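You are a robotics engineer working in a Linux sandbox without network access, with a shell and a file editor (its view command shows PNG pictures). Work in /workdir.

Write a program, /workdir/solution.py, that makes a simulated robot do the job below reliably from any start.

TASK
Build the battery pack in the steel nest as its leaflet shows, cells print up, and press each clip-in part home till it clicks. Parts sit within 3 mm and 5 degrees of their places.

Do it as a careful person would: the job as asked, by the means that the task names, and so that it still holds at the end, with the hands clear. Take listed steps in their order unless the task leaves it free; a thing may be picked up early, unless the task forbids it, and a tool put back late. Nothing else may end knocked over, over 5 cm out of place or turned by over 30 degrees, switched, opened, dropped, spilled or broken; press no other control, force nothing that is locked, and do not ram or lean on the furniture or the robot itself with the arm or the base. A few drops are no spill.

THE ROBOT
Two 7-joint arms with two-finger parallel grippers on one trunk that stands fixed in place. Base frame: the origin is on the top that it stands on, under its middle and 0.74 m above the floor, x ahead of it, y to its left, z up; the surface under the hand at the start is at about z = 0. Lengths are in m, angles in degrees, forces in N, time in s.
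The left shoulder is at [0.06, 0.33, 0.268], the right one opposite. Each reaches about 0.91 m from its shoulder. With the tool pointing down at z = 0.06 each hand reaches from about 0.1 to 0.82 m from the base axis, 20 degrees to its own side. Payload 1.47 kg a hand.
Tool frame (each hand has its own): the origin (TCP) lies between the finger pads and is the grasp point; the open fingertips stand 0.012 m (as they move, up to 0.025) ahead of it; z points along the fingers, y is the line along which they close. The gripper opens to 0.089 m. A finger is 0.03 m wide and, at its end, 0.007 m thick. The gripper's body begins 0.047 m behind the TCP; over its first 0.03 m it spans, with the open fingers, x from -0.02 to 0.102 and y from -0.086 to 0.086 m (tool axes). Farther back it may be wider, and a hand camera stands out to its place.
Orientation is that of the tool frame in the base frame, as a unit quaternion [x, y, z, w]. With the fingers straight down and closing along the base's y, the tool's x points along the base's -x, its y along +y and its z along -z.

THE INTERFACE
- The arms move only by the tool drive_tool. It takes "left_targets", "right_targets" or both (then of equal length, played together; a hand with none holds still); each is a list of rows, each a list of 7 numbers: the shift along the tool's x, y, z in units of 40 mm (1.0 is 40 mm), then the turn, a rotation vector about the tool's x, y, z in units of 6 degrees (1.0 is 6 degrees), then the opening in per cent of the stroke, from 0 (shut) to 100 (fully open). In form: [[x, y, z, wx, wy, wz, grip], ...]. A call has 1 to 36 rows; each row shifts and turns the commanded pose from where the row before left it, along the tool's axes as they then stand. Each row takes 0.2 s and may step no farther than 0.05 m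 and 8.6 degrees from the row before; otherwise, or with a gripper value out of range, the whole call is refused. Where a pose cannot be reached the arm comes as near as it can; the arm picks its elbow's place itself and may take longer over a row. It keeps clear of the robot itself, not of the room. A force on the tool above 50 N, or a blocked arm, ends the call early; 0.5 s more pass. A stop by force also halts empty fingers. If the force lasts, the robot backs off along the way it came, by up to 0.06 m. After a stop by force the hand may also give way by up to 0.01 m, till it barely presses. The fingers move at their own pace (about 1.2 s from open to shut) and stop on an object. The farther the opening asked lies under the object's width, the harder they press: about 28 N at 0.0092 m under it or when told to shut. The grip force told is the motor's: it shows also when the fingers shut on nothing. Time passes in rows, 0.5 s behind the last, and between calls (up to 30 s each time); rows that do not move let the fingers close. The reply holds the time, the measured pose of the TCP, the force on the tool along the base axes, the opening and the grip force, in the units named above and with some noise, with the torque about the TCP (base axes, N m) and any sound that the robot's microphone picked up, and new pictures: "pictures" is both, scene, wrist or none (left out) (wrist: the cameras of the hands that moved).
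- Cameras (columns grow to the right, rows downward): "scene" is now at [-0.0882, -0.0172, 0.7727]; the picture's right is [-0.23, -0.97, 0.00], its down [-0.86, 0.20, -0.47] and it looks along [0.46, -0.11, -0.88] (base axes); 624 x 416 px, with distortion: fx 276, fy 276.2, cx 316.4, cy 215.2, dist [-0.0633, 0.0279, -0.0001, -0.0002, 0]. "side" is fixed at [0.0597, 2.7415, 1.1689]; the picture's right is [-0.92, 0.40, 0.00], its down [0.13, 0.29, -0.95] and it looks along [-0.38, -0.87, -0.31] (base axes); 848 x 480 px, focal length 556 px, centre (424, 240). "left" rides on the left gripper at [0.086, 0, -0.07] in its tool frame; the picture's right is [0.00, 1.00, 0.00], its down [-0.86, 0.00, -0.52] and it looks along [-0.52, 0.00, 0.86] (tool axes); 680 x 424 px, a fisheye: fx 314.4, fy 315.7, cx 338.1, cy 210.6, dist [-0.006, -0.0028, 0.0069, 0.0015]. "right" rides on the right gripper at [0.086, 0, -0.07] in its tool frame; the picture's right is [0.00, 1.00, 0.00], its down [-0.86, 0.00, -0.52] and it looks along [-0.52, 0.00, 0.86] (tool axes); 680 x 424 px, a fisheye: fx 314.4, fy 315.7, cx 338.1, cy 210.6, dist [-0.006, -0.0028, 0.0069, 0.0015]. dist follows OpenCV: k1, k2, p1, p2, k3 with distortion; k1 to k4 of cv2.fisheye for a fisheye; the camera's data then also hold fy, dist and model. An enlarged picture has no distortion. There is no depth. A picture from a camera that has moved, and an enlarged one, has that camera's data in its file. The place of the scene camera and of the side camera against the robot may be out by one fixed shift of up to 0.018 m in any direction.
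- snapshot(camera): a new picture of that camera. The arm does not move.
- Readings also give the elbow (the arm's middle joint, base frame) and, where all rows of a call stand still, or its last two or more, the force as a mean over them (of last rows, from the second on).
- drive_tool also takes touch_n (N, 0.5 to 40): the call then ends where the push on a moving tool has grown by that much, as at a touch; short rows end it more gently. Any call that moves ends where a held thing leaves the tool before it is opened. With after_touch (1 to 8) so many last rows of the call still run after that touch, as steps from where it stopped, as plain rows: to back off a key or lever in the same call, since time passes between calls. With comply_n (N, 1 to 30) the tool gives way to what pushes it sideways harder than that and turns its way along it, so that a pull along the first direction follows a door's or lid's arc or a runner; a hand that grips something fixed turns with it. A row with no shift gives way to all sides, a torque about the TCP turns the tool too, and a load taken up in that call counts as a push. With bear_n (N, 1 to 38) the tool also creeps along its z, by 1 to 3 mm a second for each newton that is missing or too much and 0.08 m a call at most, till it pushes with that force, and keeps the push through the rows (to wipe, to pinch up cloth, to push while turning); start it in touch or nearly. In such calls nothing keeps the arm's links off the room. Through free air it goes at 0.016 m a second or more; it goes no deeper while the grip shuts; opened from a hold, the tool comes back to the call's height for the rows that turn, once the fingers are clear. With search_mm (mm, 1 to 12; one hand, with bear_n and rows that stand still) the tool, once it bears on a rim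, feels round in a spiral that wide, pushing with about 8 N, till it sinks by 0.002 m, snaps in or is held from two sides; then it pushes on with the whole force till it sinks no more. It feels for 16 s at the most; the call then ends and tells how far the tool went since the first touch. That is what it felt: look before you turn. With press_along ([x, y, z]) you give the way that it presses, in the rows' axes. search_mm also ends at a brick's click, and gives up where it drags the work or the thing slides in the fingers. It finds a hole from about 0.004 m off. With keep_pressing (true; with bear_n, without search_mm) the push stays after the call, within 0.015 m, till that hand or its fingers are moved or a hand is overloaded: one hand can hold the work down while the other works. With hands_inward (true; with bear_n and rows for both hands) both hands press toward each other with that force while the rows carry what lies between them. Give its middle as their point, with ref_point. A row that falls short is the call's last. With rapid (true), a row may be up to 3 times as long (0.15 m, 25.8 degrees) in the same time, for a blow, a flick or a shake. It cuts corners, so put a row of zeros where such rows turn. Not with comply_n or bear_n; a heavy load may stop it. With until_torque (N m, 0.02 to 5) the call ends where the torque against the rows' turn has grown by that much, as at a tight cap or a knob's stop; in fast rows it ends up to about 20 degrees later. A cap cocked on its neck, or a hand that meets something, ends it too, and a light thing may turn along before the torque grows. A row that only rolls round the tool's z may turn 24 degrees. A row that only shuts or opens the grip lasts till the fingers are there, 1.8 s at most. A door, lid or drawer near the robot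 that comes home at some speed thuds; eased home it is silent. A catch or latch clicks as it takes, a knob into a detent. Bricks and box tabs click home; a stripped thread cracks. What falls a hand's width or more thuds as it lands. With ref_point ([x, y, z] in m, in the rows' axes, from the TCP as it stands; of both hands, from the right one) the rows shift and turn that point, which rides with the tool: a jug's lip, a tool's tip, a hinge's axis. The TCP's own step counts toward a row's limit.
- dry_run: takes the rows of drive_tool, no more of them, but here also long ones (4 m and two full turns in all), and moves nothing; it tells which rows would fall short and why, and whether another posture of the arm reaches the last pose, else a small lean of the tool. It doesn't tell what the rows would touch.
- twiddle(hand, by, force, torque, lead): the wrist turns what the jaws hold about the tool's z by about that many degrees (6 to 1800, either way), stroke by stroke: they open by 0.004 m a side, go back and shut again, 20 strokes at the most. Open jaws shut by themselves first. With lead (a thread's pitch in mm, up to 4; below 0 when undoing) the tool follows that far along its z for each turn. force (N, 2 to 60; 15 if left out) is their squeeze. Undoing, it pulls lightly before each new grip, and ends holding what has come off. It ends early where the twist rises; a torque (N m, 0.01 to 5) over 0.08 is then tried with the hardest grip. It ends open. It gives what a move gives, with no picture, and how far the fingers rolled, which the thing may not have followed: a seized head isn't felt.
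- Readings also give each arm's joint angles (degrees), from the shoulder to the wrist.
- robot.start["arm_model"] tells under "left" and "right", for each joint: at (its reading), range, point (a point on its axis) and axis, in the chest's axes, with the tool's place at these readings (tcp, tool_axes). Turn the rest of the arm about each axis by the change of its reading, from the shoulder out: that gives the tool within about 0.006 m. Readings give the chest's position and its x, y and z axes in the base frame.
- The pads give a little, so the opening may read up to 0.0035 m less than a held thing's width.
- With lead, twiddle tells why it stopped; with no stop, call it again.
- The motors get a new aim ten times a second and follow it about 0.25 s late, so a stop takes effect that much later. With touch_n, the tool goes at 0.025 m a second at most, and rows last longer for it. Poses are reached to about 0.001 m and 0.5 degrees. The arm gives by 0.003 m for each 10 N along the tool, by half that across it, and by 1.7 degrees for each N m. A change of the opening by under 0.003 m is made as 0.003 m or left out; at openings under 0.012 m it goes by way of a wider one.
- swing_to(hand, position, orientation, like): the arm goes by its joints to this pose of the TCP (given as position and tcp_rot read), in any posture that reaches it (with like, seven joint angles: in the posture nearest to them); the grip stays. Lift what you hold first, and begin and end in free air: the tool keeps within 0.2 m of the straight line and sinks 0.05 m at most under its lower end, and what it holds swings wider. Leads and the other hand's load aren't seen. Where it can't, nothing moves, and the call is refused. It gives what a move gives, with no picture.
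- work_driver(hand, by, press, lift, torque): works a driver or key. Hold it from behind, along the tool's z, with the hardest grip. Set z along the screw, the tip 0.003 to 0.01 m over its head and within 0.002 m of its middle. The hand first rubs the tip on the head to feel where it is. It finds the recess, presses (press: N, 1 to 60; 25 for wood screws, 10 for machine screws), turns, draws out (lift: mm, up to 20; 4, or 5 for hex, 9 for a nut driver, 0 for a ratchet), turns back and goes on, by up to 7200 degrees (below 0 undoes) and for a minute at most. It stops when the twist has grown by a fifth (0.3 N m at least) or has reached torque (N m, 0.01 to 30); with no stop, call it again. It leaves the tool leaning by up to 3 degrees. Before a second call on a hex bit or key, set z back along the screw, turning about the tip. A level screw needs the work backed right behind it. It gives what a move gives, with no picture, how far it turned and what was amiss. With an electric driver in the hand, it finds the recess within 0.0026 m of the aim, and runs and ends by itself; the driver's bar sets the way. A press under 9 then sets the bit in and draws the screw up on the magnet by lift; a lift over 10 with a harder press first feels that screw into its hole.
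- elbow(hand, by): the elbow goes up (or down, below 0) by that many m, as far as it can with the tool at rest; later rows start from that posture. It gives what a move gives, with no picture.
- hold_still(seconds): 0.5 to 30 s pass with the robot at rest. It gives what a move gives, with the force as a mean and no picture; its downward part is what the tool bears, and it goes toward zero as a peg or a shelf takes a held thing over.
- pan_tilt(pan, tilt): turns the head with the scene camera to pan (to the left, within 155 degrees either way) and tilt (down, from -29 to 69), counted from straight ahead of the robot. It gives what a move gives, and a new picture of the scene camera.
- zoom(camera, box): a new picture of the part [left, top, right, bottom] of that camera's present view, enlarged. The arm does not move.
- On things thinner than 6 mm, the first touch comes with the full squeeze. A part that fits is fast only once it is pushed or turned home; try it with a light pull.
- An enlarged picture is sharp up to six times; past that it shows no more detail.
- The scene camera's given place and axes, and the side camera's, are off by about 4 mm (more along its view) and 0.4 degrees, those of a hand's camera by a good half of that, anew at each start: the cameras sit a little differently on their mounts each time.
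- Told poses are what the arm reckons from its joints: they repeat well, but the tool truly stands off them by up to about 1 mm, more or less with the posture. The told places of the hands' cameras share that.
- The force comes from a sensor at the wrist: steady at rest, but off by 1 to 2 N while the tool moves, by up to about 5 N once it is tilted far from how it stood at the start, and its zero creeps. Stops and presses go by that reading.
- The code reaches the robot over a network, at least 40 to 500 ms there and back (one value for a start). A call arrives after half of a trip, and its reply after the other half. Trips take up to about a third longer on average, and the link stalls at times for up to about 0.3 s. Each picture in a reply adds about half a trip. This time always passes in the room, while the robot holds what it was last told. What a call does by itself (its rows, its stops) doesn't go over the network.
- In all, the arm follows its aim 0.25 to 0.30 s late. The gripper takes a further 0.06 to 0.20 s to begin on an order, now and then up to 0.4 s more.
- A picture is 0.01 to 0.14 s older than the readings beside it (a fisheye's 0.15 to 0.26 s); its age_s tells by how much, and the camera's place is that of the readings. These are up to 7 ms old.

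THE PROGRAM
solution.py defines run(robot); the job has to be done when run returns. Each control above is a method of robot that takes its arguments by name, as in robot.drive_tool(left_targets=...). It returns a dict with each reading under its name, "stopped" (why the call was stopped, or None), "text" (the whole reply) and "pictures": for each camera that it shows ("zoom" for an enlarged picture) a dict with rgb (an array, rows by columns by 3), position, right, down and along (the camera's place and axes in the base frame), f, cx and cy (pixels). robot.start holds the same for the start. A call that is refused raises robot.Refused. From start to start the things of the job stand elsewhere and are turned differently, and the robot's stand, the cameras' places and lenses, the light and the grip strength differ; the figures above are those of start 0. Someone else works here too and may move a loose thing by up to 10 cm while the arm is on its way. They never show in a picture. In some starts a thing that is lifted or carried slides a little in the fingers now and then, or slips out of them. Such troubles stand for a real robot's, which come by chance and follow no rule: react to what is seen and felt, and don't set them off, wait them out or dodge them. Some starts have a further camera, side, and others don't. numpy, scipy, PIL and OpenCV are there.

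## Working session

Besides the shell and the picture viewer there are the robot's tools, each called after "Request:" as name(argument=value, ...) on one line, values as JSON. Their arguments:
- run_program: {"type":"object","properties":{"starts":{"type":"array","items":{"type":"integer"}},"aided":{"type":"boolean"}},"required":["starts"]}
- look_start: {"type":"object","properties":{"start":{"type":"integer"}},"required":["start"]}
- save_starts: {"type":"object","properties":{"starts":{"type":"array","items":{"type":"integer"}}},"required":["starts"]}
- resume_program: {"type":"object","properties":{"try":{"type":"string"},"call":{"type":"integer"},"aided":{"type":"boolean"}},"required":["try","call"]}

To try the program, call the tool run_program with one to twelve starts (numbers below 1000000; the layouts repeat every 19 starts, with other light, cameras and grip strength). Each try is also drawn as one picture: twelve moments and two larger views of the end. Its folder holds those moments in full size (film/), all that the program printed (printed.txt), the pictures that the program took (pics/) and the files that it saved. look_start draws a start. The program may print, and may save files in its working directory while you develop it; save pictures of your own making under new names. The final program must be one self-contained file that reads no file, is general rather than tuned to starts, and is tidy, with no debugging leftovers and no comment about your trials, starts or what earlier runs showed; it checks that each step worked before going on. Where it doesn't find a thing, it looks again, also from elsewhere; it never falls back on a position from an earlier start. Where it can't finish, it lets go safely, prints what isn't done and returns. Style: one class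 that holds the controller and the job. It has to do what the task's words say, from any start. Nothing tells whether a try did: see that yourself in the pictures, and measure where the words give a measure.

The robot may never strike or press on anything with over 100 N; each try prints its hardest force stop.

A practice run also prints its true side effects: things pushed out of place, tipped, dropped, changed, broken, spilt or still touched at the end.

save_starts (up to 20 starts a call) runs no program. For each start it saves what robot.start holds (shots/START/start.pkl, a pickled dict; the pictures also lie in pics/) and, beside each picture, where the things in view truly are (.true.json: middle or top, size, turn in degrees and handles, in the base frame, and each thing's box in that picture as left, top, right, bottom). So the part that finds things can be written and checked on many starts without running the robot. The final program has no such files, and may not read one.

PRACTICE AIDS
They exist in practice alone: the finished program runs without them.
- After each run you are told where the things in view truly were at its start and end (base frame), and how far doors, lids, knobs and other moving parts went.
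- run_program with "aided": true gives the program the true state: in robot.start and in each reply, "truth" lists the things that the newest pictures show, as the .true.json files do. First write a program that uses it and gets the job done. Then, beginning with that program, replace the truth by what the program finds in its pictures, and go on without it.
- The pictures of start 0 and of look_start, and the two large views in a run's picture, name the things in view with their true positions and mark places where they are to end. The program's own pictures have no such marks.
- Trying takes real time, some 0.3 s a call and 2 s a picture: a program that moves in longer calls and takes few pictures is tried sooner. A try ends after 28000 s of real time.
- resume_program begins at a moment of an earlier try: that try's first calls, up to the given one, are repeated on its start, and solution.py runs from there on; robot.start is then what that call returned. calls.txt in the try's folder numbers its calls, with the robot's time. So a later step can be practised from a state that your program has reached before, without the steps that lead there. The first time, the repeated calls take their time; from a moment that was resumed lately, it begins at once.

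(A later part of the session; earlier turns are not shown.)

View /workdir/dev/a.png

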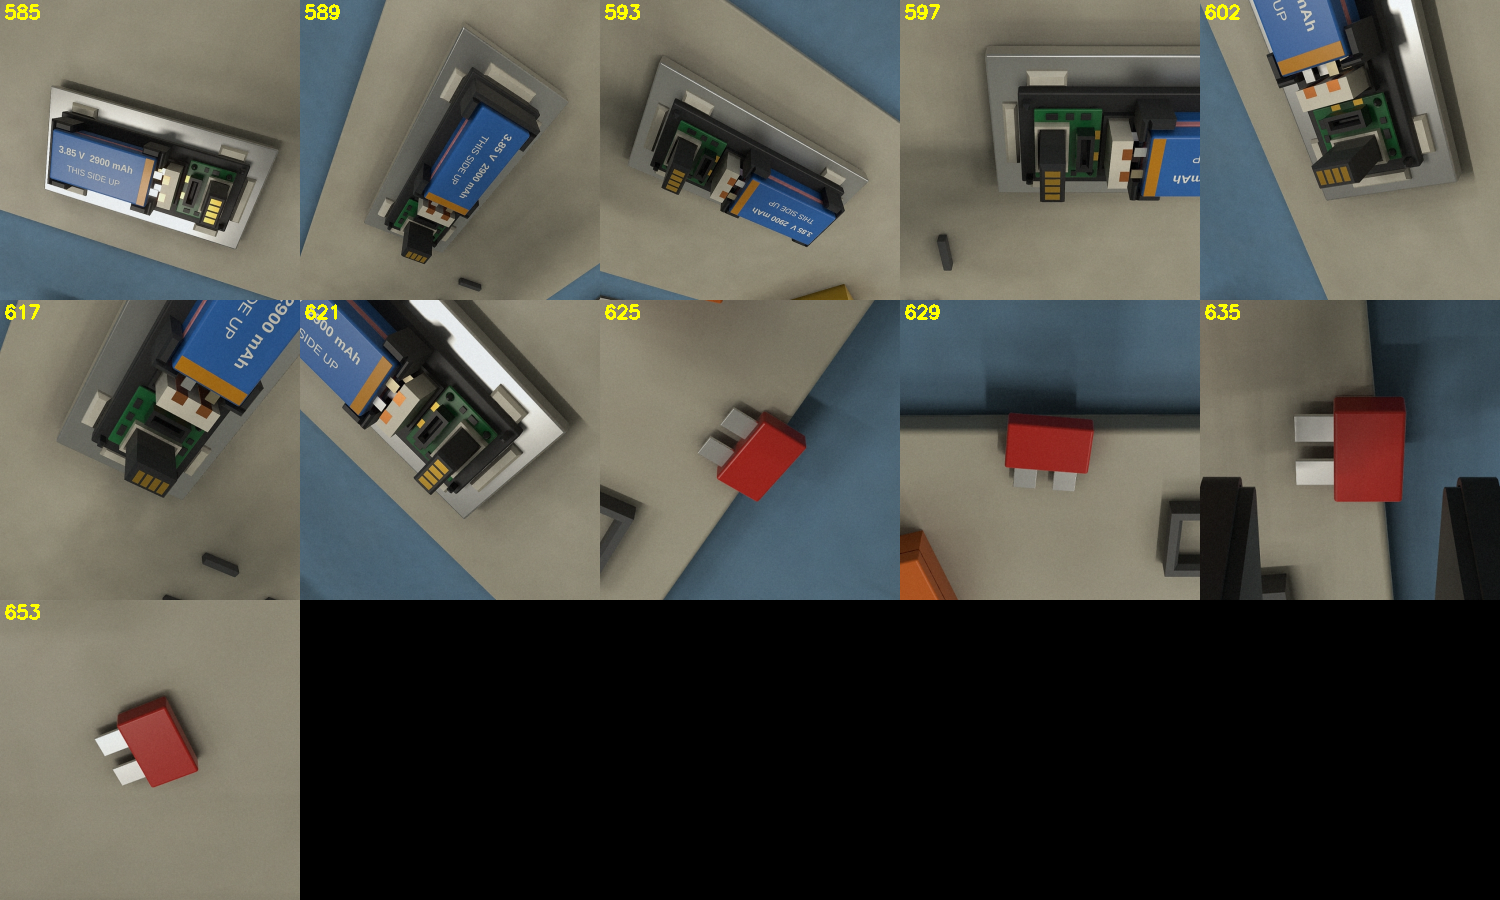

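```bash
cd /workdir/dev; sed -n '66,225p' src/10_shapes.py; sed -n '36,200p' src/15_grips.py
```

```text
    + paired(solid("steel", (38, 44.3), (3.9, 9.1), (4.9, 5.2))),
    "spacer pad": solid("pink", 37.95, 18, (0, 4), bevel=0.3),
    "tab bridge": solid("white", 4, 12.9, (0, 1.2), -1.1) + solid("white", 5.1, 14, (1.2, 23.1))
    + paired(solid("copper", (-5.2, -0.5), (3.5, 9.5), (23.1, 23.2))
             + solid("copper", (-5.2, -5.1), (3.5, 9.5), (4, 23.1))),
    "terminal block": solid("black", 5.1, 10.1, (0, 1.3), -0.9) + post("black", 6, 11, (1.3, 31.6, 33.5), 1.26)
    + paired(solid("gold", 3.6, (0.5, 3.9), (33.5, 33.6)) + solid("gold", 3.6, (4.9, 8.3), (33.5, 33.6))),
    "fuse": solid("red", 2.45, 9.5, (6.6, 18.45), bevel=0.5) + paired(solid("steel", 0.3, (2, 7.2), (0, 6.6))),
    "cover": paired(solid("yellow", 73.1, (24.5, 26.95), (0, 27.3))
                    + solid("yellow", 73.1, (11.6, 26.95), (27.3, 29.8)))
    + paired(solid("yellow", (70.7, 73.1), 26.95, (0, 27.3)), 0)
    + solid("yellow", (-73.1, 49.5), 26.95, (27.3, 29.8)) + solid("yellow", (62.8, 73.1), 26.95, (27.3, 29.8))
    + solid("black", (-61, 28.8), 19.75, (29.8, 29.95)),
    "terminal cap": solid("orange", 9.05, 14.05, (7.2, 10.75))
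    + placed(socket("orange", (0, 0), (9, 14), (6.23, 11.23), (0, 5.7, 7.2), 0.96), pose((0, 0, 7.2), 180 * Y)),
}


def planes_of(solids):
    """The outward planes of the solids' faces: solid, face, (normal, offset)."""
    quads = np.array([s.corners for s in solids])[:, FACES]
    normals = unit(np.cross(quads[:, :, 2] - quads[:, :, 0], quads[:, :, 3] - quads[:, :, 1]))
    return np.dstack([normals, -np.sum(normals * quads.mean(2), axis=2)])


def heights_over(planes, points):
    """How far the points are outside the planes: face, solid, point."""
    return np.swapaxes(planes, 0, 1).astype(np.float32) @ np.c_[points, np.ones(len(points))].T.astype(np.float32)


def inside(planes, points):
    return (heights_over(planes, points).max(0) < 0).any(0)


def hidden(planes, points, eye):
    """Which of the points one of the solids hides from the eye."""
    start, end = heights_over(planes, points) + 0.02, heights_over(planes, eye[None]) + 0.02
    near = ~((start > 0) & (end > 0)).any(0).all(1)
    start, slope = start[:, near], end[:, near] - start[:, near]
    crossing = -start / np.where(np.abs(slope) < 1e-6, 1e-6, slope)
    enter = np.where(slope < 0, crossing, 0).max(0, initial=0)
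    leave = np.where(slope >= 0, crossing, 1).min(0, initial=1)
    return (enter < leave - 1e-4).any(0)


def edge_samples(solids, planes, step):
    """Points along the edges that show, with the edge's direction and its two faces' normals."""
    rows = []
    for body, faces in zip(solids, planes):
        for a, b, i, j in EDGES:
            along = body.corners[b] - body.corners[a]
            count = max(1, round(norm(along) / step)) if norm(along) > 1.4 else 0
            traits = [*unit(along), *faces[i, :3], *faces[j, :3], body.bevel]
            rows += [[*(body.corners[a] + along * (k + 0.5) / count), *traits] for k in range(count)]
    rows = np.array(rows)
    points, along, first, second = (rows[:, k:k + 3] for k in (0, 3, 6, 9))
    buried, seam = True, False
    for own, other in ((first, second), (second, first)):
        inward = np.cross(along, own)
        inward *= -np.sign(np.sum(inward * other, axis=1))[:, None]
        covered = inside(planes, points + 0.2 * inward + 0.1 * own)
        beyond = points - 0.2 * inward
        goes_on = inside(planes, beyond - 0.03 * own) & ~inside(planes, beyond + 0.03 * own)
        buried, seam = buried & covered, seam | (goes_on & ~covered)
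    rows = rows[~(buried | seam)]
    return Record(points=rows[:, :3], along=rows[:, 3:6], first=rows[:, 6:9], second=rows[:, 9:12], bevel=rows[:, 12:])


def face_samples(solids, planes, step):
    """Points spread over the faces that show, with their normals, colours and areas."""
    points, normals, colours, areas = [], [], [], []
    for body, faces in zip(solids, planes):
        for (a, b, c, d), plane in zip(body.corners[FACES], faces):
            sides = norm(b - a), norm(d - a)
            if min(sides) < 1.2:
                continue
            shares = lattice(*[(np.arange(n) + 0.5) / n for n in (max(2, round(side / step)) for side in sides)])
            for u, v in shares:
                points.append((1 - v) * ((1 - u) * a + u * b) + v * ((1 - u) * d + u * c))
                normals.append(plane[:3])
                colours.append(body.colour)
                areas.append(sides[0] * sides[1] / len(shares))
    points, normals, colours, areas = map(np.array, (points, normals, colours, areas))
    show = ~inside(planes, points + 0.05 * normals)
    return Record(points=points[show], normals=normals[show], colours=colours[show], areas=areas[show])


def shape_of(solids):
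    corners = np.concatenate([s.corners for s in solids])
    low, high = corners.min(0), corners.max(0)
    size, planes = norm(high - low), planes_of(solids)
    return Record(solids=solids, planes=planes, corners=corners, low=low, high=high, middle=(low + high) / 2, size=size,
                  edges=edge_samples(solids, planes, size / 40), faces=face_samples(solids, planes, size / 18))


def apart(shape, a, b):
    """How far any corner of the shape moves from pose a to pose b."""
    return norm(carry(a, shape.corners) - carry(b, shape.corners), axis=1).max()


def twins(shape, where, axes):
    """The pose, and what a half turn about each of the axes through the shape's middle makes of it."""
    return [where] + [where @ pose(shape.middle) @ pose(turn=180 * axis) @ pose(-shape.middle) for axis in axes]


def levelled(shape, where):
    """The pose turned about the shape's middle till it lies flat, with its lowest point as high as before."""
    up = np.argmax(np.abs(where[2, :3]))
    middle = pose(carry(where, shape.middle[None])[0])
    flat = middle @ pose(turn=turn_onto(Z, where[:3, up] * np.sign(where[2, up]))) @ inv(middle) @ where
    return shifted(flat, (carry(where, shape.corners)[:, 2].min() - carry(flat, shape.corners)[:, 2].min()) * Z)


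def resting_turns(shape, tilts):
    """The ways in which a shape can lie: on any face that it can stand on, the broad ones also tilted."""
    turns, extent = [], shape.high - shape.low
    for up in np.vstack([np.eye(3), -np.eye(3)]):
        footing = extent[up == 0].min() / (extent @ np.abs(up))
        if footing > 0.1:
            flat = pose(turn=turn_onto(Z, up))
            leans = [pose(turn=tilt * np.array([np.cos(a), np.sin(a), 0])) for tilt in tilts if footing > 0.9
                     for a in np.linspace(0, 2 * np.pi, tilt // 2, endpoint=False)]
            turns += [pose(turn=yaw * Z) @ lean @ flat for lean in [np.eye(4)] + leans for yaw in range(0, 360, 9)]
    return np.array(turns) @ pose(-shape.middle)


SHAPES = {kind: shape_of(solids) for kind, solids in DRAWINGS.items()}
SHAPES["kit"] = shape_of(DRAWINGS["kit board"] + DRAWINGS["nest"])
RESTING = {kind: resting_turns(shape, (12, 24)) for kind, shape in SHAPES.items()}
RESTING["kit"] = np.array([pose(turn=yaw * Z) for yaw in range(0, 360, 2)]) @ pose(-SHAPES["kit"].middle)

# What is fixed to the kit board. Its frame has its origin under the nest's usual place.
BOARD_SOLIDS = DRAWINGS["kit board"] + DRAWINGS["fuse holder"] + DRAWINGS["other holders"]

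# The colour that tells which way round a part lies, where its outline hardly does.
MARKS = {"tab bridge": "copper", "terminal block": "gold", "cell": "amber"}

# Where on the kit board something looks much like a part: the terminal block's holder.
LOOKALIKES = {"tab bridge": [(250, 96.5, 0)]}

# The parts that squash in a grip.
SOFT = {"spacer pad"}

# The axes about which a half turn leaves a part as it was.
SYMMETRIES = {"spacer pad": (X, Y, Z), "terminal block": (Z,), "fuse": (Z,), "terminal cap": (Z,)}

# The leaflet's steps: the part, its place on the chassis, and whether it clips in.
STEPS = [("chassis", (0, 0, 0), False), ("protection board", (48, 0, 11.2), True), ("cell", (-28, 0, 7.8), False),
         ("spacer pad", (-28, 0, 17.8), False), ("cell", (-28, 0, 21.8), False), ("tab bridge", (22.35, 0, 7.8), True),
         ("terminal block", (56, 0, 12.6), True), ("fuse", (39, 0, 14.6), True), ("cover", (0, 0, 7.8), True),
         ("terminal cap", (56, 0, 39), True)]
CHASSIS_IN_NEST = pose((0, 0, 15))
FUSE_IN_HOLDER = pose((250, 25, 0))
FUSE_HOLDER = shape_of(placed(DRAWINGS["fuse holder"], inv(FUSE_IN_HOLDER)))


def alike(kind, where):
    """The poses in which a part of this kind lies as it does in the given one."""
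    return twins(SHAPES[kind], where, SYMMETRIES.get(kind, ()))

def grips_across(shape, handle, axis):
    """The ways to pinch a handle, given by its corners, along one of the shape's axes."""
    width = np.ptp(handle[:, axis])
    ends = [handle[np.abs(handle[:, axis] - end) < 0.3] for end in (handle[:, axis].min(), handle[:, axis].max())]
    low, high = np.max([end.min(0) for end in ends], axis=0), np.min([end.max(0) for end in ends], axis=0)
    area = np.delete(high - low, axis).prod()
    if width > WIDEST_GRIP or area < 8:
        return
    counts = np.int32(np.clip(2 * (high - low), 1, 30))
    face = low + lattice(*[(np.arange(n) + 0.5) / n for n in counts]) * (high - low)
    for pitch in range(0, 360, 5):
        turn = pose(turn=np.roll(np.eye(3), axis - 1, axis=0)) @ pose(turn=pitch * Y)
        flat, rim, whole = (carry(inv(turn), points - shape.middle)
                            for points in (face, lattice(*zip(low, high)), shape.corners))
        ways = lattice(spaced(-24, 24, 2), rim[:, 2].min() + np.r_[1.5:5:0.5, 5:10, 10:26:2])
        bite = np.minimum(PAD_HALF_WIDTH - np.abs(flat[:, 0] - ways[:, :1]), ways[:, 1:] - flat[:, 2])
        contact = np.clip(bite / 2.5, 0, 1) * area / len(face)
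        held = contact.sum(1) + 1e-9
        lever = norm((contact @ face / held[:, None] - shape.middle)[:, :2], axis=1)
        cost = np.log(120 / np.minimum(held, 120)) + lever / 10 + (ways[:, 0] / 30) ** 2 + 0.2 * (pitch % 90 > 0)
        for k in np.flatnonzero((held > 2.5) & (ways[:, 1] - whole[:, 2].min() < 55)):
            tool = pose(shape.middle) @ turn @ pose((ways[k, 0], 0, ways[k, 1] - finger_reach(width)))
            yield tool, width, cost[k], 360 * axis + pitch


def grip_table(rows, rough):
    tools, widths, costs, families = (np.array([row[k] for row in rows]) for k in range(4))
    return Record(tools=tools.reshape(-1, 4, 4), widths=widths, costs=costs, families=families, rough=rough)


@functools.lru_cache(maxsize=1)
def grips_on(kind):
    """The ways to take a part between the pads: the tool's poses in its frame, the widths and how poor each hold is.

    Grips of one family differ only in where they take the part, not in the tool's direction. The
    protection board can also be taken by its white socket, with the fingertips just above its chips.
    """
    shape = SHAPES[kind]
    rows = [row for axis in range(3) for row in grips_across(shape, shape.corners, axis)]
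    if kind == "protection board":
        handle = np.concatenate([body.corners for body in shape.solids if body.colour == "white"])
        rows += [(tool, width, cost, family + 1080) for tool, width, cost, family in grips_across(shape, handle, 1)
                 if carry(tool, sweep_points(width, width))[:, 2].min() > handle[:, 2].min() + 1.6]
    return grip_table(rows, rough=False)


def pinches_on(shape, where):
    """Rough grips on a part however it lies: the fingers close level, from any side, on what is between them."""
    rows, points = [], np.vstack([shape.edges.points, shape.faces.points])
    level = where[:2, np.argmin(np.abs(where[2, :3]))]
    facing = pose(carry(where, shape.middle[None])[0], np.degrees(np.arctan2(level[1], level[0])) * Z)
    for family, (yaw, pitch) in enumerate(lattice(range(0, 180, 15), range(-40, 41, 20))):
        turn = inv(where) @ facing @ pose(turn=yaw * Z) @ POINTING_DOWN @ pose(turn=pitch * Y)
        local = carry(inv(turn), points)
        width, skew = np.ceil(np.ptp(local[:, 1])), np.degrees(np.arccos(min(1, np.abs(turn[:3, 1]).max())))
        if width > WIDEST_GRIP:
            continue
        between = (local[:, 1].min() + local[:, 1].max()) / 2
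        for x, depth in lattice(spaced(-21, 21, 3), local[:, 2].min() + np.r_[2:6:0.5, 6:16, 16:26:2]):
            held = local[(np.abs(local[:, 0] - x) < PAD_HALF_WIDTH - 1) & (local[:, 2] < depth - 1)]
            if len(held) > 5 and np.ptp(held[:, 1]) > 0.7 * width:
                area = np.ptp(held[:, 0]) * np.ptp(held[:, 2]) + 1
                cost = np.log(120 / min(area, 120)) + abs(held[:, 0].mean()) / 10 + (x / 30) ** 2 + (skew / 25) ** 2
                rows.append((turn @ pose((x, between, depth - finger_reach(width))), width, cost, family))
    return grip_table(rows, rough=True)


def way_out(tool):
    """The steepest direction in which the fingers can leave a part without touching it."""
    return unit(Z - tool[2, 1] * tool[:3, 1])


def batches(widths):
    """Each of the finite widths with the indices of the grips that have it, a few hundred at a time."""
    for width in set(widths[np.isfinite(widths)]):
        use = np.flatnonzero(widths == width)
        for first in range(0, len(use), 500):
            yield width, use[first:first + 500]


def turns_to_go(where):
    """How many quarter turns a part that lies like this is from upright."""
    return np.round(angle_between(where[..., :3, 2], Z) / 90)
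```

```bash
cd /workdir/dev; wc -l src/*; cat src/90_job*
```

```text
    78 src/00_geometry.py
   290 src/10_shapes.py
   120 src/15_grips.py
   131 src/20_pictures.py
    23 src/30_class.py
   270 src/40_arm.py
    90 src/50_camera.py
   139 src/55_match.py
   185 src/60_find.py
   161 src/70_plan.py
   263 src/80_handle.py
   119 src/90_job.py
  1869 total
    # -------------------------------------------------------------------------------- the job

    def off_seat(self, part):
        """How far each of the part's corners is from its place."""
        shape, seat = SHAPES[part.kind], self.pack() @ part.seat
        offs = [carry(twin, shape.corners) - carry(seat, shape.corners) for twin in alike(part.kind, part.pose)]
        return min(offs, key=norm)

    def in_seat(self, part, allowance=0):
        """Whether the part lies in its seat; a clip-in part may still have to be pressed."""
        if part.pose is None:
            return False
        off = self.off_seat(part)
        sideways = norm(off[:, :2], axis=1)
        if part.kind in SETTING_FORCE:
            sideways *= 1 - 0.03 * SHAPES[part.kind].corners[:, 2]
        return sideways.max() < 2.8 + allowance and off[:, 2].max() < SLACK[part.kind] + 1.2 + allowance

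    def inspect(self, part):
        """Measures the part in the pack against the nest, from two sides. It has no pose then if it isn't there."""
        shape, seat, views = SHAPES[part.kind], self.pack() @ part.seat, []
        pack = placed(self.built(), self.pack()) + placed(shape.solids, seat)
        part.pose, part.last_seen = None, carry(seat, shape.middle[None])[0]
        for attempt in range(4):
            views += filter(None, [self.look_at(part.last_seen, max(70, shape.size / 2 + 25), 230, 35, views)])
            if attempt == 0 or not views:
                continue
            aligned = self.fit(SHAPES["nest"], self.nest, views[-2:], pack, 4, FIXED, MOUNT_PLAY).views
            starts, slack = [shifted(seat, rise * Z) for rise in (0, 2, 4, 7)], (1.5, 1.5, 2, 3, 3, 3)
            match = max((self.fit(shape, start, aligned, self.scenery(), 2.5, slack, FIXED) for start in starts),
                        key=lambda match: match.evidence)
            if match.edges > 0.6 and match.colour > 0.45:
                part.pose = match.pose
            if part.pose is not None or match.edges < 0.35:
                return

    def secure(self, part, clicks):
        """Presses the part if it stands in its socket and hasn't clicked since that count. True if it is home then."""
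        if part.clips and self.clicks <= clicks and self.in_seat(part):
            self.press(part)
            self.inspect(part)
        if part.clips:
            part.home = self.clicks > clicks or self.in_seat(part) and self.off_seat(part)[:, 2].mean() < 1
        else:
            part.home = self.in_seat(part)
        if part.home:
            part.pose = self.pack() @ part.seat
        return part.home

    def neighbours(self, part):
        """The loose parts that are thought to lie near this one."""
        loose = [other for other in self.parts if other is not part and not other.home and other.pose is not None]
        return [other for other in loose if norm(self.middle_of(other) - self.middle_of(part))
                < 60 + (SHAPES[other.kind].size + SHAPES[part.kind].size) / 2]

    def install(self, part):
        """Brings the part into its seat, by way of other places if need be, and makes sure that it is home."""
        blocked = 0
        for _ in range(16):
            if blocked > 2 or not self.locate(part) or self.secure(part, self.clicks):
                break
            if part.pose is None:
                continue
            plan, clicks = self.best_plan(part), self.clicks
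            if plan is None:
                blocked += 1
                for other in self.neighbours(part):
                    self.locate(other)
                continue
            if not self.move(part, plan) or plan.goal.final and norm(self.off_seat(part)[:, :2].mean(0)) > 1.8:
                self.follow_nest()
            if self.in_seat(part, allowance=2):
                self.inspect(part)
                if self.secure(part, clicks):
                    break
        return part.home

    def clicks_missing(self):
        return sum(part.clips and part.home for part in self.parts) > self.clicks

    def refasten(self):
        """If something was heard to pop off, presses the clip-in parts again, the latest first, till it is back."""
        for part in reversed(self.parts):
            if self.popped and self.clicks_missing() and part.clips and part.home:
                self.press(part)
        self.popped = False

    def build(self):
        """Finds everything and then installs the parts in the leaflet's order, as long as each one gets home."""
        if not self.find_kit():
            return
        for part in self.survey(self.parts):
            self.locate(part)
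        for part in self.parts:
            if not self.install(part):
                return
            self.refasten()

    def stand_clear(self):
        """Sets down whatever is still held and takes the hand away from the work."""
        if self.load:
            self.put_away()
        if self.working:
            self.park(self.working)

    def run(self):
        """Does the job and leaves the hands empty and clear, however far it got."""
        for stage in (self.build, self.stand_clear):
            try:
                stage()
            except (self.robot.Refused, ValueError) as trouble:
                print("Stopped:", trouble)
        left = [part.kind for part in self.parts if not part.home]
        left += ["a clip-in part that isn't clicked home"] * self.clicks_missing()
        print("Not done: " + ", ".join(left) if left else "The pack is built.")


def run(robot):
    PackBuilder(robot).run()
```

```bash
cd /workdir/dev; cat src/00_geometry* src/10_shapes* src/15_grips*
```

```text
"""Builds the battery pack in its steel nest, as the leaflet shows.

Every part is found and measured with the hand cameras, by matching its drawing against the edges
and colours in the pictures. A planner picks a grip that is clear both where the part lies and
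where it goes; a part that lies wrong is first stood up on the kit board. Each part is looked at
again in the hand and in its seat, and the clip-in parts are pressed home with the shut fingertips.

Lengths are in mm, angles in degrees, forces in N. A pose is a 4 x 4 matrix.
"""
import functools
import itertools
from types import SimpleNamespace as Record

import cv2
import numpy as np
from numpy.lib.stride_tricks import sliding_window_view
from numpy.linalg import inv, norm
from scipy.spatial.transform import Rotation

# ---------------------------------------------------------------------------------- geometry

X, Y, Z = np.eye(3)
HANDS = ("right", "left")


def pose(at=(0, 0, 0), turn=(0, 0, 0)):
    """A pose from a place and either a rotation vector or a rotation matrix."""
    result = np.eye(4)
    result[:3, 3] = at
    result[:3, :3] = turn if np.ndim(turn) == 2 else Rotation.from_rotvec(turn, degrees=True).as_matrix()
    return result


def carry(poses, points):
    """The points as one pose, or each of a stack of poses, carries them."""
    return points @ np.swapaxes(poses[..., :3, :3], -1, -2) + poses[..., None, :3, 3]


def shifted(poses, by):
    result = poses.copy()
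    result[..., :3, 3] += by
    return result


def turn_between(a, b):
    """The rotation vector from pose a to pose b, in a's axes."""
    return Rotation.from_matrix(a[:3, :3].T @ b[:3, :3]).as_rotvec(degrees=True)


def turn_onto(goal, direction):
    """The rotation vector that turns the direction onto the goal by the shortest way."""
    return Rotation.align_vectors([goal], [direction])[0].as_rotvec(degrees=True)


def blend(a, b, share):
    return shifted(a, share * (b[:3, 3] - a[:3, 3])) @ pose(turn=share * turn_between(a, b))


def unit(vectors):
    return vectors / (norm(vectors, axis=-1, keepdims=True) + 1e-12)


def angle_between(a, b):
    return np.degrees(np.arccos(np.clip(np.sum(unit(a) * unit(b), axis=-1), -1, 1)))


def spaced(low, high, step):
    """Evenly spaced values from low to high, both included, at most step apart."""
    return np.linspace(low, high, int(np.ceil(abs(high - low) / step - 1e-9)) + 1)


def lattice(*axes):
    return np.array(list(itertools.product(*axes)), float)


POINTING_DOWN = pose(turn=180 * Y)
ROLLS = (np.eye(4), pose(turn=180 * Z))

# ------------------------------------------------------------------------------------ shapes
# A shape is a list of six-sided solids. Each part is drawn as it sits in the pack: the origin is
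# under its middle, x points to the pack's terminal end and z up.

FACES = np.array([[0, 2, 3, 1], [4, 5, 7, 6], [0, 1, 5, 4], [2, 6, 7, 3], [0, 4, 6, 2], [1, 3, 7, 5]])
EDGES = [(*sorted(set(FACES[i]) & set(FACES[j])), i, j)
         for i, j in itertools.combinations(range(6), 2) if set(FACES[i]) & set(FACES[j])]


def solid(colour, x, y, z, taper=0.0, bevel=0.0):
    """A box from its three ranges; one number stands for a range about zero.

    taper draws the top in: on all sides, or by (low x, high x, low y, high y).
    """
    x, y, z = (r if np.ndim(r) else (-r, r) for r in (x, y, z))
    corners = lattice(z, y, x)[:, ::-1].copy()
    x0, x1, y0, y1 = np.broadcast_to(taper, 4)
    corners[4:, :2] += [[x0, y0], [-x1, y0], [x0, -y1], [-x1, -y1]]
    return [Record(colour=colour, corners=corners, bevel=bevel)]


def placed(solids, where):
    return [Record(colour=s.colour, corners=carry(where, s.corners), bevel=s.bevel) for s in solids]


def paired(solids, axis=1):
    """The solids together with their mirror images along the axis."""
    flip = 1 - 2 * np.eye(3)[axis]
    order = np.arange(8) ^ (1 << axis)
    return solids + [Record(colour=s.colour, corners=s.corners[order] * flip, bevel=s.bevel) for s in solids]


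def post(colour, x, y, z, taper):
    """A box whose top, between the last two heights, is drawn in."""
    return solid(colour, x, y, z[:2]) + solid(colour, x, y, z[1:], taper)


def socket(colour, at, outer, inner, z, lead_in):
    """Four walls round a hole that widens between the last two heights."""
    sides = post(colour, outer[0], (inner[1], outer[1]), z, (0, 0, lead_in, 0))
    ends = post(colour, (inner[0], outer[0]), outer[1], z, (lead_in, 0, 0, 0))
    return placed(paired(sides) + paired(ends, 0), pose((*at, 0)))


KIT_BOARD_THICKNESS = 8
DRAWINGS = {
    "nest": solid("steel", 88, 41.8, (3, 15), bevel=0.6)
    + paired(post("white", (73.7, 81.2), 18, (15, 17.5, 20.3), 1.45), 0)
    + paired(paired(post("white", (48.2, 68.2), (27.55, 35.1), (15, 17.5, 20.3), 1.45), 0)),
    "kit board": solid("beige", 280, (-85, 215), (-KIT_BOARD_THICKNESS, 0)),
    "fuse holder": socket("grey", (250, 25), (6, 12.7), (0.9, 7.6), (0, 5.5, 6.1), 0.35),
    "other holders": socket("grey", (250, 96.5), (10, 15), (7, 12), (0, 3.5, 5), 1)
    + solid("grey", (130, 135), (87, 112), (0, 8)) + solid("grey", (185, 190), (87, 112), (0, 8))
    + solid("grey", (145, 175), (163, 191), (0, 8)),
    "chassis": solid("black", 73, 26.95, (0, 7.75), bevel=0.6)
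    + paired(post("black", (-66.9, -54.1), (18.64, 24.06), (7.75, 27.9, 29.9), 1.17)
             + post("black", (-1.95, 10.7), (18.64, 24.06), (7.75, 27.9, 29.9), 1.17)
             + post("black", (10.65, 14.1), (12.05, 24.06), (7.75, 27.9, 29.9), 1.0)
             + post("black", (66.8, 70.5), (21, 24.06), (7.75, 13.9, 15.8), 1.0))
    + post("black", (-69.1, -66.7), 24.06, (7.75, 27.9, 29.9), 1.0)
    + socket("black", (22.35, 0), (7.8, 16.8), (5.3, 14.35), (7.75, 9.8, 11.3), 0.94),
    "protection board": solid("green", 16.95, 20.4, (0, 1.35))
    + socket("white", (8, 0), (8.8, 13.8), (6.23, 11.24), (1.35, 4.5, 6), 1.03)
    + socket("black", (-9, 0), (4.44, 10.85), (1.08, 7.47), (1.35, 8, 10), 1.25),
    "cell": solid("blue", 38, 17.95, (0, 10), bevel=1.2) + solid("amber", (31.2, 37.2), 17, (10, 10.1))
    + paired(solid("steel", (38, 44.3), (3.9, 9.1), (4.9, 5.2))),
    "spacer pad": solid("pink", 37.95, 18, (0, 4), bevel=0.3),
    "tab bridge": solid("white", 4, 12.9, (0, 1.2), -1.1) + solid("white", 5.1, 14, (1.2, 23.1))
    + paired(solid("copper", (-5.2, -0.5), (3.5, 9.5), (23.1, 23.2))
             + solid("copper", (-5.2, -5.1), (3.5, 9.5), (4, 23.1))),
    "terminal block": solid("black", 5.1, 10.1, (0, 1.3), -0.9) + post("black", 6, 11, (1.3, 31.6, 33.5), 1.26)
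    + paired(solid("gold", 3.6, (0.5, 3.9), (33.5, 33.6)) + solid("gold", 3.6, (4.9, 8.3), (33.5, 33.6))),
    "fuse": solid("red", 2.45, 9.5, (6.6, 18.45), bevel=0.5) + paired(solid("steel", 0.3, (2, 7.2), (0, 6.6))),
    "cover": paired(solid("yellow", 73.1, (24.5, 26.95), (0, 27.3))
                    + solid("yellow", 73.1, (11.6, 26.95), (27.3, 29.8)))
    + paired(solid("yellow", (70.7, 73.1), 26.95, (0, 27.3)), 0)
    + solid("yellow", (-73.1, 49.5), 26.95, (27.3, 29.8)) + solid("yellow", (62.8, 73.1), 26.95, (27.3, 29.8))
    + solid("black", (-61, 28.8), 19.75, (29.8, 29.95)),
    "terminal cap": solid("orange", 9.05, 14.05, (7.2, 10.75))
    + placed(socket("orange", (0, 0), (9, 14), (6.23, 11.23), (0, 5.7, 7.2), 0.96), pose((0, 0, 7.2), 180 * Y)),
}


def planes_of(solids):
    """The outward planes of the solids' faces: solid, face, (normal, offset)."""
    quads = np.array([s.corners for s in solids])[:, FACES]
    normals = unit(np.cross(quads[:, :, 2] - quads[:, :, 0], quads[:, :, 3] - quads[:, :, 1]))
    return np.dstack([normals, -np.sum(normals * quads.mean(2), axis=2)])


def heights_over(planes, points):
    """How far the points are outside the planes: face, solid, point."""
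    return np.swapaxes(planes, 0, 1).astype(np.float32) @ np.c_[points, np.ones(len(points))].T.astype(np.float32)


def inside(planes, points):
    return (heights_over(planes, points).max(0) < 0).any(0)


def hidden(planes, points, eye):
    """Which of the points one of the solids hides from the eye."""
    start, end = heights_over(planes, points) + 0.02, heights_over(planes, eye[None]) + 0.02
    near = ~((start > 0) & (end > 0)).any(0).all(1)
    start, slope = start[:, near], end[:, near] - start[:, near]
    crossing = -start / np.where(np.abs(slope) < 1e-6, 1e-6, slope)
    enter = np.where(slope < 0, crossing, 0).max(0, initial=0)
    leave = np.where(slope >= 0, crossing, 1).min(0, initial=1)
    return (enter < leave - 1e-4).any(0)


def edge_samples(solids, planes, step):
    """Points along the edges that show, with the edge's direction and its two faces' normals."""
    rows = []
    for body, faces in zip(solids, planes):
        for a, b, i, j in EDGES:
            along = body.corners[b] - body.corners[a]
            count = max(1, round(norm(along) / step)) if norm(along) > 1.4 else 0
            traits = [*unit(along), *faces[i, :3], *faces[j, :3], body.bevel]
            rows += [[*(body.corners[a] + along * (k + 0.5) / count), *traits] for k in range(count)]
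    rows = np.array(rows)
    points, along, first, second = (rows[:, k:k + 3] for k in (0, 3, 6, 9))
    buried, seam = True, False
    for own, other in ((first, second), (second, first)):
        inward = np.cross(along, own)
        inward *= -np.sign(np.sum(inward * other, axis=1))[:, None]
        covered = inside(planes, points + 0.2 * inward + 0.1 * own)
        beyond = points - 0.2 * inward
        goes_on = inside(planes, beyond - 0.03 * own) & ~inside(planes, beyond + 0.03 * own)
        buried, seam = buried & covered, seam | (goes_on & ~covered)
    rows = rows[~(buried | seam)]
    return Record(points=rows[:, :3], along=rows[:, 3:6], first=rows[:, 6:9], second=rows[:, 9:12], bevel=rows[:, 12:])


def face_samples(solids, planes, step):
    """Points spread over the faces that show, with their normals, colours and areas."""
    points, normals, colours, areas = [], [], [], []
    for body, faces in zip(solids, planes):
        for (a, b, c, d), plane in zip(body.corners[FACES], faces):
            sides = norm(b - a), norm(d - a)
            if min(sides) < 1.2:
                continue
            shares = lattice(*[(np.arange(n) + 0.5) / n for n in (max(2, round(side / step)) for side in sides)])
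            for u, v in shares:
                points.append((1 - v) * ((1 - u) * a + u * b) + v * ((1 - u) * d + u * c))
                normals.append(plane[:3])
                colours.append(body.colour)
                areas.append(sides[0] * sides[1] / len(shares))
    points, normals, colours, areas = map(np.array, (points, normals, colours, areas))
    show = ~inside(planes, points + 0.05 * normals)
    return Record(points=points[show], normals=normals[show], colours=colours[show], areas=areas[show])


def shape_of(solids):
    corners = np.concatenate([s.corners for s in solids])
    low, high = corners.min(0), corners.max(0)
    size, planes = norm(high - low), planes_of(solids)
    return Record(solids=solids, planes=planes, corners=corners, low=low, high=high, middle=(low + high) / 2, size=size,
                  edges=edge_samples(solids, planes, size / 40), faces=face_samples(solids, planes, size / 18))


def apart(shape, a, b):
    """How far any corner of the shape moves from pose a to pose b."""
    return norm(carry(a, shape.corners) - carry(b, shape.corners), axis=1).max()


def twins(shape, where, axes):
    """The pose, and what a half turn about each of the axes through the shape's middle makes of it."""
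    return [where] + [where @ pose(shape.middle) @ pose(turn=180 * axis) @ pose(-shape.middle) for axis in axes]


def levelled(shape, where):
    """The pose turned about the shape's middle till it lies flat, with its lowest point as high as before."""
    up = np.argmax(np.abs(where[2, :3]))
    middle = pose(carry(where, shape.middle[None])[0])
    flat = middle @ pose(turn=turn_onto(Z, where[:3, up] * np.sign(where[2, up]))) @ inv(middle) @ where
    return shifted(flat, (carry(where, shape.corners)[:, 2].min() - carry(flat, shape.corners)[:, 2].min()) * Z)


def resting_turns(shape, tilts):
    """The ways in which a shape can lie: on any face that it can stand on, the broad ones also tilted."""
    turns, extent = [], shape.high - shape.low
    for up in np.vstack([np.eye(3), -np.eye(3)]):
        footing = extent[up == 0].min() / (extent @ np.abs(up))
        if footing > 0.1:
            flat = pose(turn=turn_onto(Z, up))
            leans = [pose(turn=tilt * np.array([np.cos(a), np.sin(a), 0])) for tilt in tilts if footing > 0.9
                     for a in np.linspace(0, 2 * np.pi, tilt // 2, endpoint=False)]
            turns += [pose(turn=yaw * Z) @ lean @ flat for lean in [np.eye(4)] + leans for yaw in range(0, 360, 9)]
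    return np.array(turns) @ pose(-shape.middle)


SHAPES = {kind: shape_of(solids) for kind, solids in DRAWINGS.items()}
SHAPES["kit"] = shape_of(DRAWINGS["kit board"] + DRAWINGS["nest"])
RESTING = {kind: resting_turns(shape, (12, 24)) for kind, shape in SHAPES.items()}
RESTING["kit"] = np.array([pose(turn=yaw * Z) for yaw in range(0, 360, 2)]) @ pose(-SHAPES["kit"].middle)

# What is fixed to the kit board. Its frame has its origin under the nest's usual place.
BOARD_SOLIDS = DRAWINGS["kit board"] + DRAWINGS["fuse holder"] + DRAWINGS["other holders"]

# The colour that tells which way round a part lies, where its outline hardly does.
MARKS = {"tab bridge": "copper", "terminal block": "gold", "cell": "amber"}

# Where on the kit board something looks much like a part: the terminal block's holder.
LOOKALIKES = {"tab bridge": [(250, 96.5, 0)]}

# The parts that squash in a grip.
SOFT = {"spacer pad"}

# The axes about which a half turn leaves a part as it was.
SYMMETRIES = {"spacer pad": (X, Y, Z), "terminal block": (Z,), "fuse": (Z,), "terminal cap": (Z,)}

# The leaflet's steps: the part, its place on the chassis, and whether it clips in.
STEPS = [("chassis", (0, 0, 0), False), ("protection board", (48, 0, 11.2), True), ("cell", (-28, 0, 7.8), False),
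         ("spacer pad", (-28, 0, 17.8), False), ("cell", (-28, 0, 21.8), False), ("tab bridge", (22.35, 0, 7.8), True),
         ("terminal block", (56, 0, 12.6), True), ("fuse", (39, 0, 14.6), True), ("cover", (0, 0, 7.8), True),
         ("terminal cap", (56, 0, 39), True)]
CHASSIS_IN_NEST = pose((0, 0, 15))
FUSE_IN_HOLDER = pose((250, 25, 0))
FUSE_HOLDER = shape_of(placed(DRAWINGS["fuse holder"], inv(FUSE_IN_HOLDER)))


def alike(kind, where):
    """The poses in which a part of this kind lies as it does in the given one."""
    return twins(SHAPES[kind], where, SYMMETRIES.get(kind, ()))


# -------------------------------------------------------------------- the hand and the robot
# The hand is drawn in its tool frame.

PAD_HALF_WIDTH = 14.7
PAD_LENGTH = 38.8
FULL_OPENING = 88.9
HAND_BODY = (solid("white", 27, 52, (-100, -47)) + solid("white", 38, 50, (-170, -100))
             + solid("black", (-62, -35), 18, (-127, -82)) + solid("black", (68, 108), 24, (-106, -65))
             + solid("white", 48, 48, (-290, -170)))


def finger_reach(opening):
    """How far the fingertips stand ahead of the tool's origin."""
    return 24.05 - 55 * (1 - np.sqrt(1 - ((opening / 2 - 9) / 55) ** 2))


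def fingertips(opening):
    """The pad, the plate and the rib of each finger."""
    side, tip = opening / 2, finger_reach(opening)
    return paired(solid("black", PAD_HALF_WIDTH, (side - 0.1, side + 2.1), (tip - PAD_LENGTH, tip), bevel=0.4)
                  + solid("black", 15.5, (side + 2.1, side + 7.1), (tip - PAD_LENGTH, tip - 0.9))
                  + solid("black", 7.6, (side + 7.1, side + 14), (tip - PAD_LENGTH, tip - 10.3)))


def knuckles(opening):
    side, root = opening / 2, finger_reach(opening) - PAD_LENGTH
    return paired(solid("black", 14, (side + 1, side + 46), (-60, root), (0, 0, 0, 26)))


def finger_solids(opening):
    return fingertips(opening) + knuckles(opening)


def wire_points(solids, step):
    """Points along all edges of the solids."""
    ends = [s.corners[[a, b]] for s in solids for a, b, _, _ in EDGES]
    return np.concatenate([np.linspace(a, b, int(norm(b - a) / step) + 2) for a, b in ends])


HAND_BODY_POINTS = np.vstack([wire_points(HAND_BODY, 25), face_samples(HAND_BODY, planes_of(HAND_BODY), 25).points])


def hand_points(opening):
    return np.vstack([HAND_BODY_POINTS, wire_points(finger_solids(opening), 10)])


OPEN_FINGERS = shape_of(fingertips(FULL_OPENING))
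ARM_COLUMN = solid("white", 55, 55, (0, 14)) + solid("white", 42, 42, (0, 340))
HEAD_POLE = solid("black", (-110, 35), 40, (0, 800))

# The room that a hand leaves to the robot itself, as upright posts: x, y, radius and height.
HEAD_POSTS = [(-50, 0, 50, 800)]
OWN_POSTS = [(0, 0, 69, 140), (0, 0, 55, 280), (20, 0, 60, 60)]
OTHER_ARM_POSTS = [(0, 0, 115, 650)]
POSTURE_SEEDS = np.array([[0, 0, 0, 120, 0, 60, 0], [-60, 0, 60, 140, 60, 60, 0], [60, 0, -60, 140, -60, 60, 0],
                          [0, 10, 30, 150, 140, 0, 0], [0, 10, -30, 150, -140, 0, 0]], float)

# Room that is left for whatever else stands on the table: round the kit board (in its frame),
# and everywhere as long as the kit board has not been found.
OUTSKIRTS = (solid("", (370, 900), 700, (0, 140)) + solid("", (-900, -400), 700, (0, 140))
             + solid("", (-400, -305), 700, (0, 30))
             + [s for k in range(8) for s in solid("", 900, (250 + 20 * k, 700), (0, 35 * (k + 1)))])
UNEXPLORED = solid("", 1200, 1200, (0, 250))


# ------------------------------------------------------------------------------------- grips

WIDEST_GRIP = 65
SIDE_ROOM = 3.5  # between each open finger and the part
LEAST_ROOM = 0.4  # under the fingertips
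RECOIL = 1.0  # how far the hand backs off after a touch
PROBES = 1.2 * np.array([0 * X, X, -X, Y, -Y])  # where a part feels for its socket
EXTRA_MOVE = 2.5  # what the planner counts for setting a part down on the way
HARDEST_PUSH = 47.0
GIVE = np.array([0.15, 0.15, 0.3])  # how far the arm gives for each newton

# How far above its seat a part may stand in its socket before it is pressed.
SLACK = {"chassis": 2.0, "cell": 2.0, "spacer pad": 2.0, "protection board": 2.8, "tab bridge": 2.2,
         "terminal block": 2.4, "fuse": 6.3, "cover": 5.0, "terminal cap": 5.0}

# The fuse doesn't stand by itself on its socket, so it is gripped hard and pushed some way in.
SETTING_FORCE = {"fuse": 20}

# How far under a part's width the fingers are told to close.
SQUEEZE = {kind: {"spacer pad": 7, "fuse": 10}.get(kind, 5) for kind in SLACK}


@functools.cache
def sweep_points(width, opening):
    """Points on the fingers' ends as they move between the width and the opening."""
    tip = finger_reach(np.clip(18, width, opening))
    inner, outer = width / 2 + 0.4, opening / 2 + 7.1
    across = spaced(inner, outer, 3.6)
    points = np.vstack([lattice(spaced(-15.5, 15.5, 3.5), across, [tip]),
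                        lattice([-15.5, 15.5], across, tip - spaced(3.5, 39, 3.6)),
                        lattice([-7.6, 0, 7.6], [outer + 3.5, outer + 7], tip - spaced(10.3, 39, 7))])
    return np.vstack([points, points * [1, -1, 1]])


def grips_across(shape, handle, axis):
    """The ways to pinch a handle, given by its corners, along one of the shape's axes."""
    width = np.ptp(handle[:, axis])
    ends = [handle[np.abs(handle[:, axis] - end) < 0.3] for end in (handle[:, axis].min(), handle[:, axis].max())]
    low, high = np.max([end.min(0) for end in ends], axis=0), np.min([end.max(0) for end in ends], axis=0)
    area = np.delete(high - low, axis).prod()
    if width > WIDEST_GRIP or area < 8:
        return
    counts = np.int32(np.clip(2 * (high - low), 1, 30))
    face = low + lattice(*[(np.arange(n) + 0.5) / n for n in counts]) * (high - low)
    for pitch in range(0, 360, 5):
        turn = pose(turn=np.roll(np.eye(3), axis - 1, axis=0)) @ pose(turn=pitch * Y)
        flat, rim, whole = (carry(inv(turn), points - shape.middle)
                            for points in (face, lattice(*zip(low, high)), shape.corners))
        ways = lattice(spaced(-24, 24, 2), rim[:, 2].min() + np.r_[1.5:5:0.5, 5:10, 10:26:2])
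        bite = np.minimum(PAD_HALF_WIDTH - np.abs(flat[:, 0] - ways[:, :1]), ways[:, 1:] - flat[:, 2])
        contact = np.clip(bite / 2.5, 0, 1) * area / len(face)
        held = contact.sum(1) + 1e-9
        lever = norm((contact @ face / held[:, None] - shape.middle)[:, :2], axis=1)
        cost = np.log(120 / np.minimum(held, 120)) + lever / 10 + (ways[:, 0] / 30) ** 2 + 0.2 * (pitch % 90 > 0)
        for k in np.flatnonzero((held > 2.5) & (ways[:, 1] - whole[:, 2].min() < 55)):
            tool = pose(shape.middle) @ turn @ pose((ways[k, 0], 0, ways[k, 1] - finger_reach(width)))
            yield tool, width, cost[k], 360 * axis + pitch


def grip_table(rows, rough):
    tools, widths, costs, families = (np.array([row[k] for row in rows]) for k in range(4))
    return Record(tools=tools.reshape(-1, 4, 4), widths=widths, costs=costs, families=families, rough=rough)


@functools.lru_cache(maxsize=1)
def grips_on(kind):
    """The ways to take a part between the pads: the tool's poses in its frame, the widths and how poor each hold is.

    Grips of one family differ only in where they take the part, not in the tool's direction. The
    protection board can also be taken by its white socket, with the fingertips just above its chips.
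    """
    shape = SHAPES[kind]
    rows = [row for axis in range(3) for row in grips_across(shape, shape.corners, axis)]
    if kind == "protection board":
        handle = np.concatenate([body.corners for body in shape.solids if body.colour == "white"])
        rows += [(tool, width, cost, family + 1080) for tool, width, cost, family in grips_across(shape, handle, 1)
                 if carry(tool, sweep_points(width, width))[:, 2].min() > handle[:, 2].min() + 1.6]
    return grip_table(rows, rough=False)


def pinches_on(shape, where):
    """Rough grips on a part however it lies: the fingers close level, from any side, on what is between them."""
    rows, points = [], np.vstack([shape.edges.points, shape.faces.points])
    level = where[:2, np.argmin(np.abs(where[2, :3]))]
    facing = pose(carry(where, shape.middle[None])[0], np.degrees(np.arctan2(level[1], level[0])) * Z)
    for family, (yaw, pitch) in enumerate(lattice(range(0, 180, 15), range(-40, 41, 20))):
        turn = inv(where) @ facing @ pose(turn=yaw * Z) @ POINTING_DOWN @ pose(turn=pitch * Y)
        local = carry(inv(turn), points)
        width, skew = np.ceil(np.ptp(local[:, 1])), np.degrees(np.arccos(min(1, np.abs(turn[:3, 1]).max())))
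        if width > WIDEST_GRIP:
            continue
        between = (local[:, 1].min() + local[:, 1].max()) / 2
        for x, depth in lattice(spaced(-21, 21, 3), local[:, 2].min() + np.r_[2:6:0.5, 6:16, 16:26:2]):
            held = local[(np.abs(local[:, 0] - x) < PAD_HALF_WIDTH - 1) & (local[:, 2] < depth - 1)]
            if len(held) > 5 and np.ptp(held[:, 1]) > 0.7 * width:
                area = np.ptp(held[:, 0]) * np.ptp(held[:, 2]) + 1
                cost = np.log(120 / min(area, 120)) + abs(held[:, 0].mean()) / 10 + (x / 30) ** 2 + (skew / 25) ** 2
                rows.append((turn @ pose((x, between, depth - finger_reach(width))), width, cost, family))
    return grip_table(rows, rough=True)


def way_out(tool):
    """The steepest direction in which the fingers can leave a part without touching it."""
    return unit(Z - tool[2, 1] * tool[:3, 1])


def batches(widths):
    """Each of the finite widths with the indices of the grips that have it, a few hundred at a time."""
    for width in set(widths[np.isfinite(widths)]):
        use = np.flatnonzero(widths == width)
        for first in range(0, len(use), 500):
            yield width, use[first:first + 500]


def turns_to_go(where):
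    """How many quarter turns a part that lies like this is from upright."""
    return np.round(angle_between(where[..., :3, 2], Z) / 90)
```

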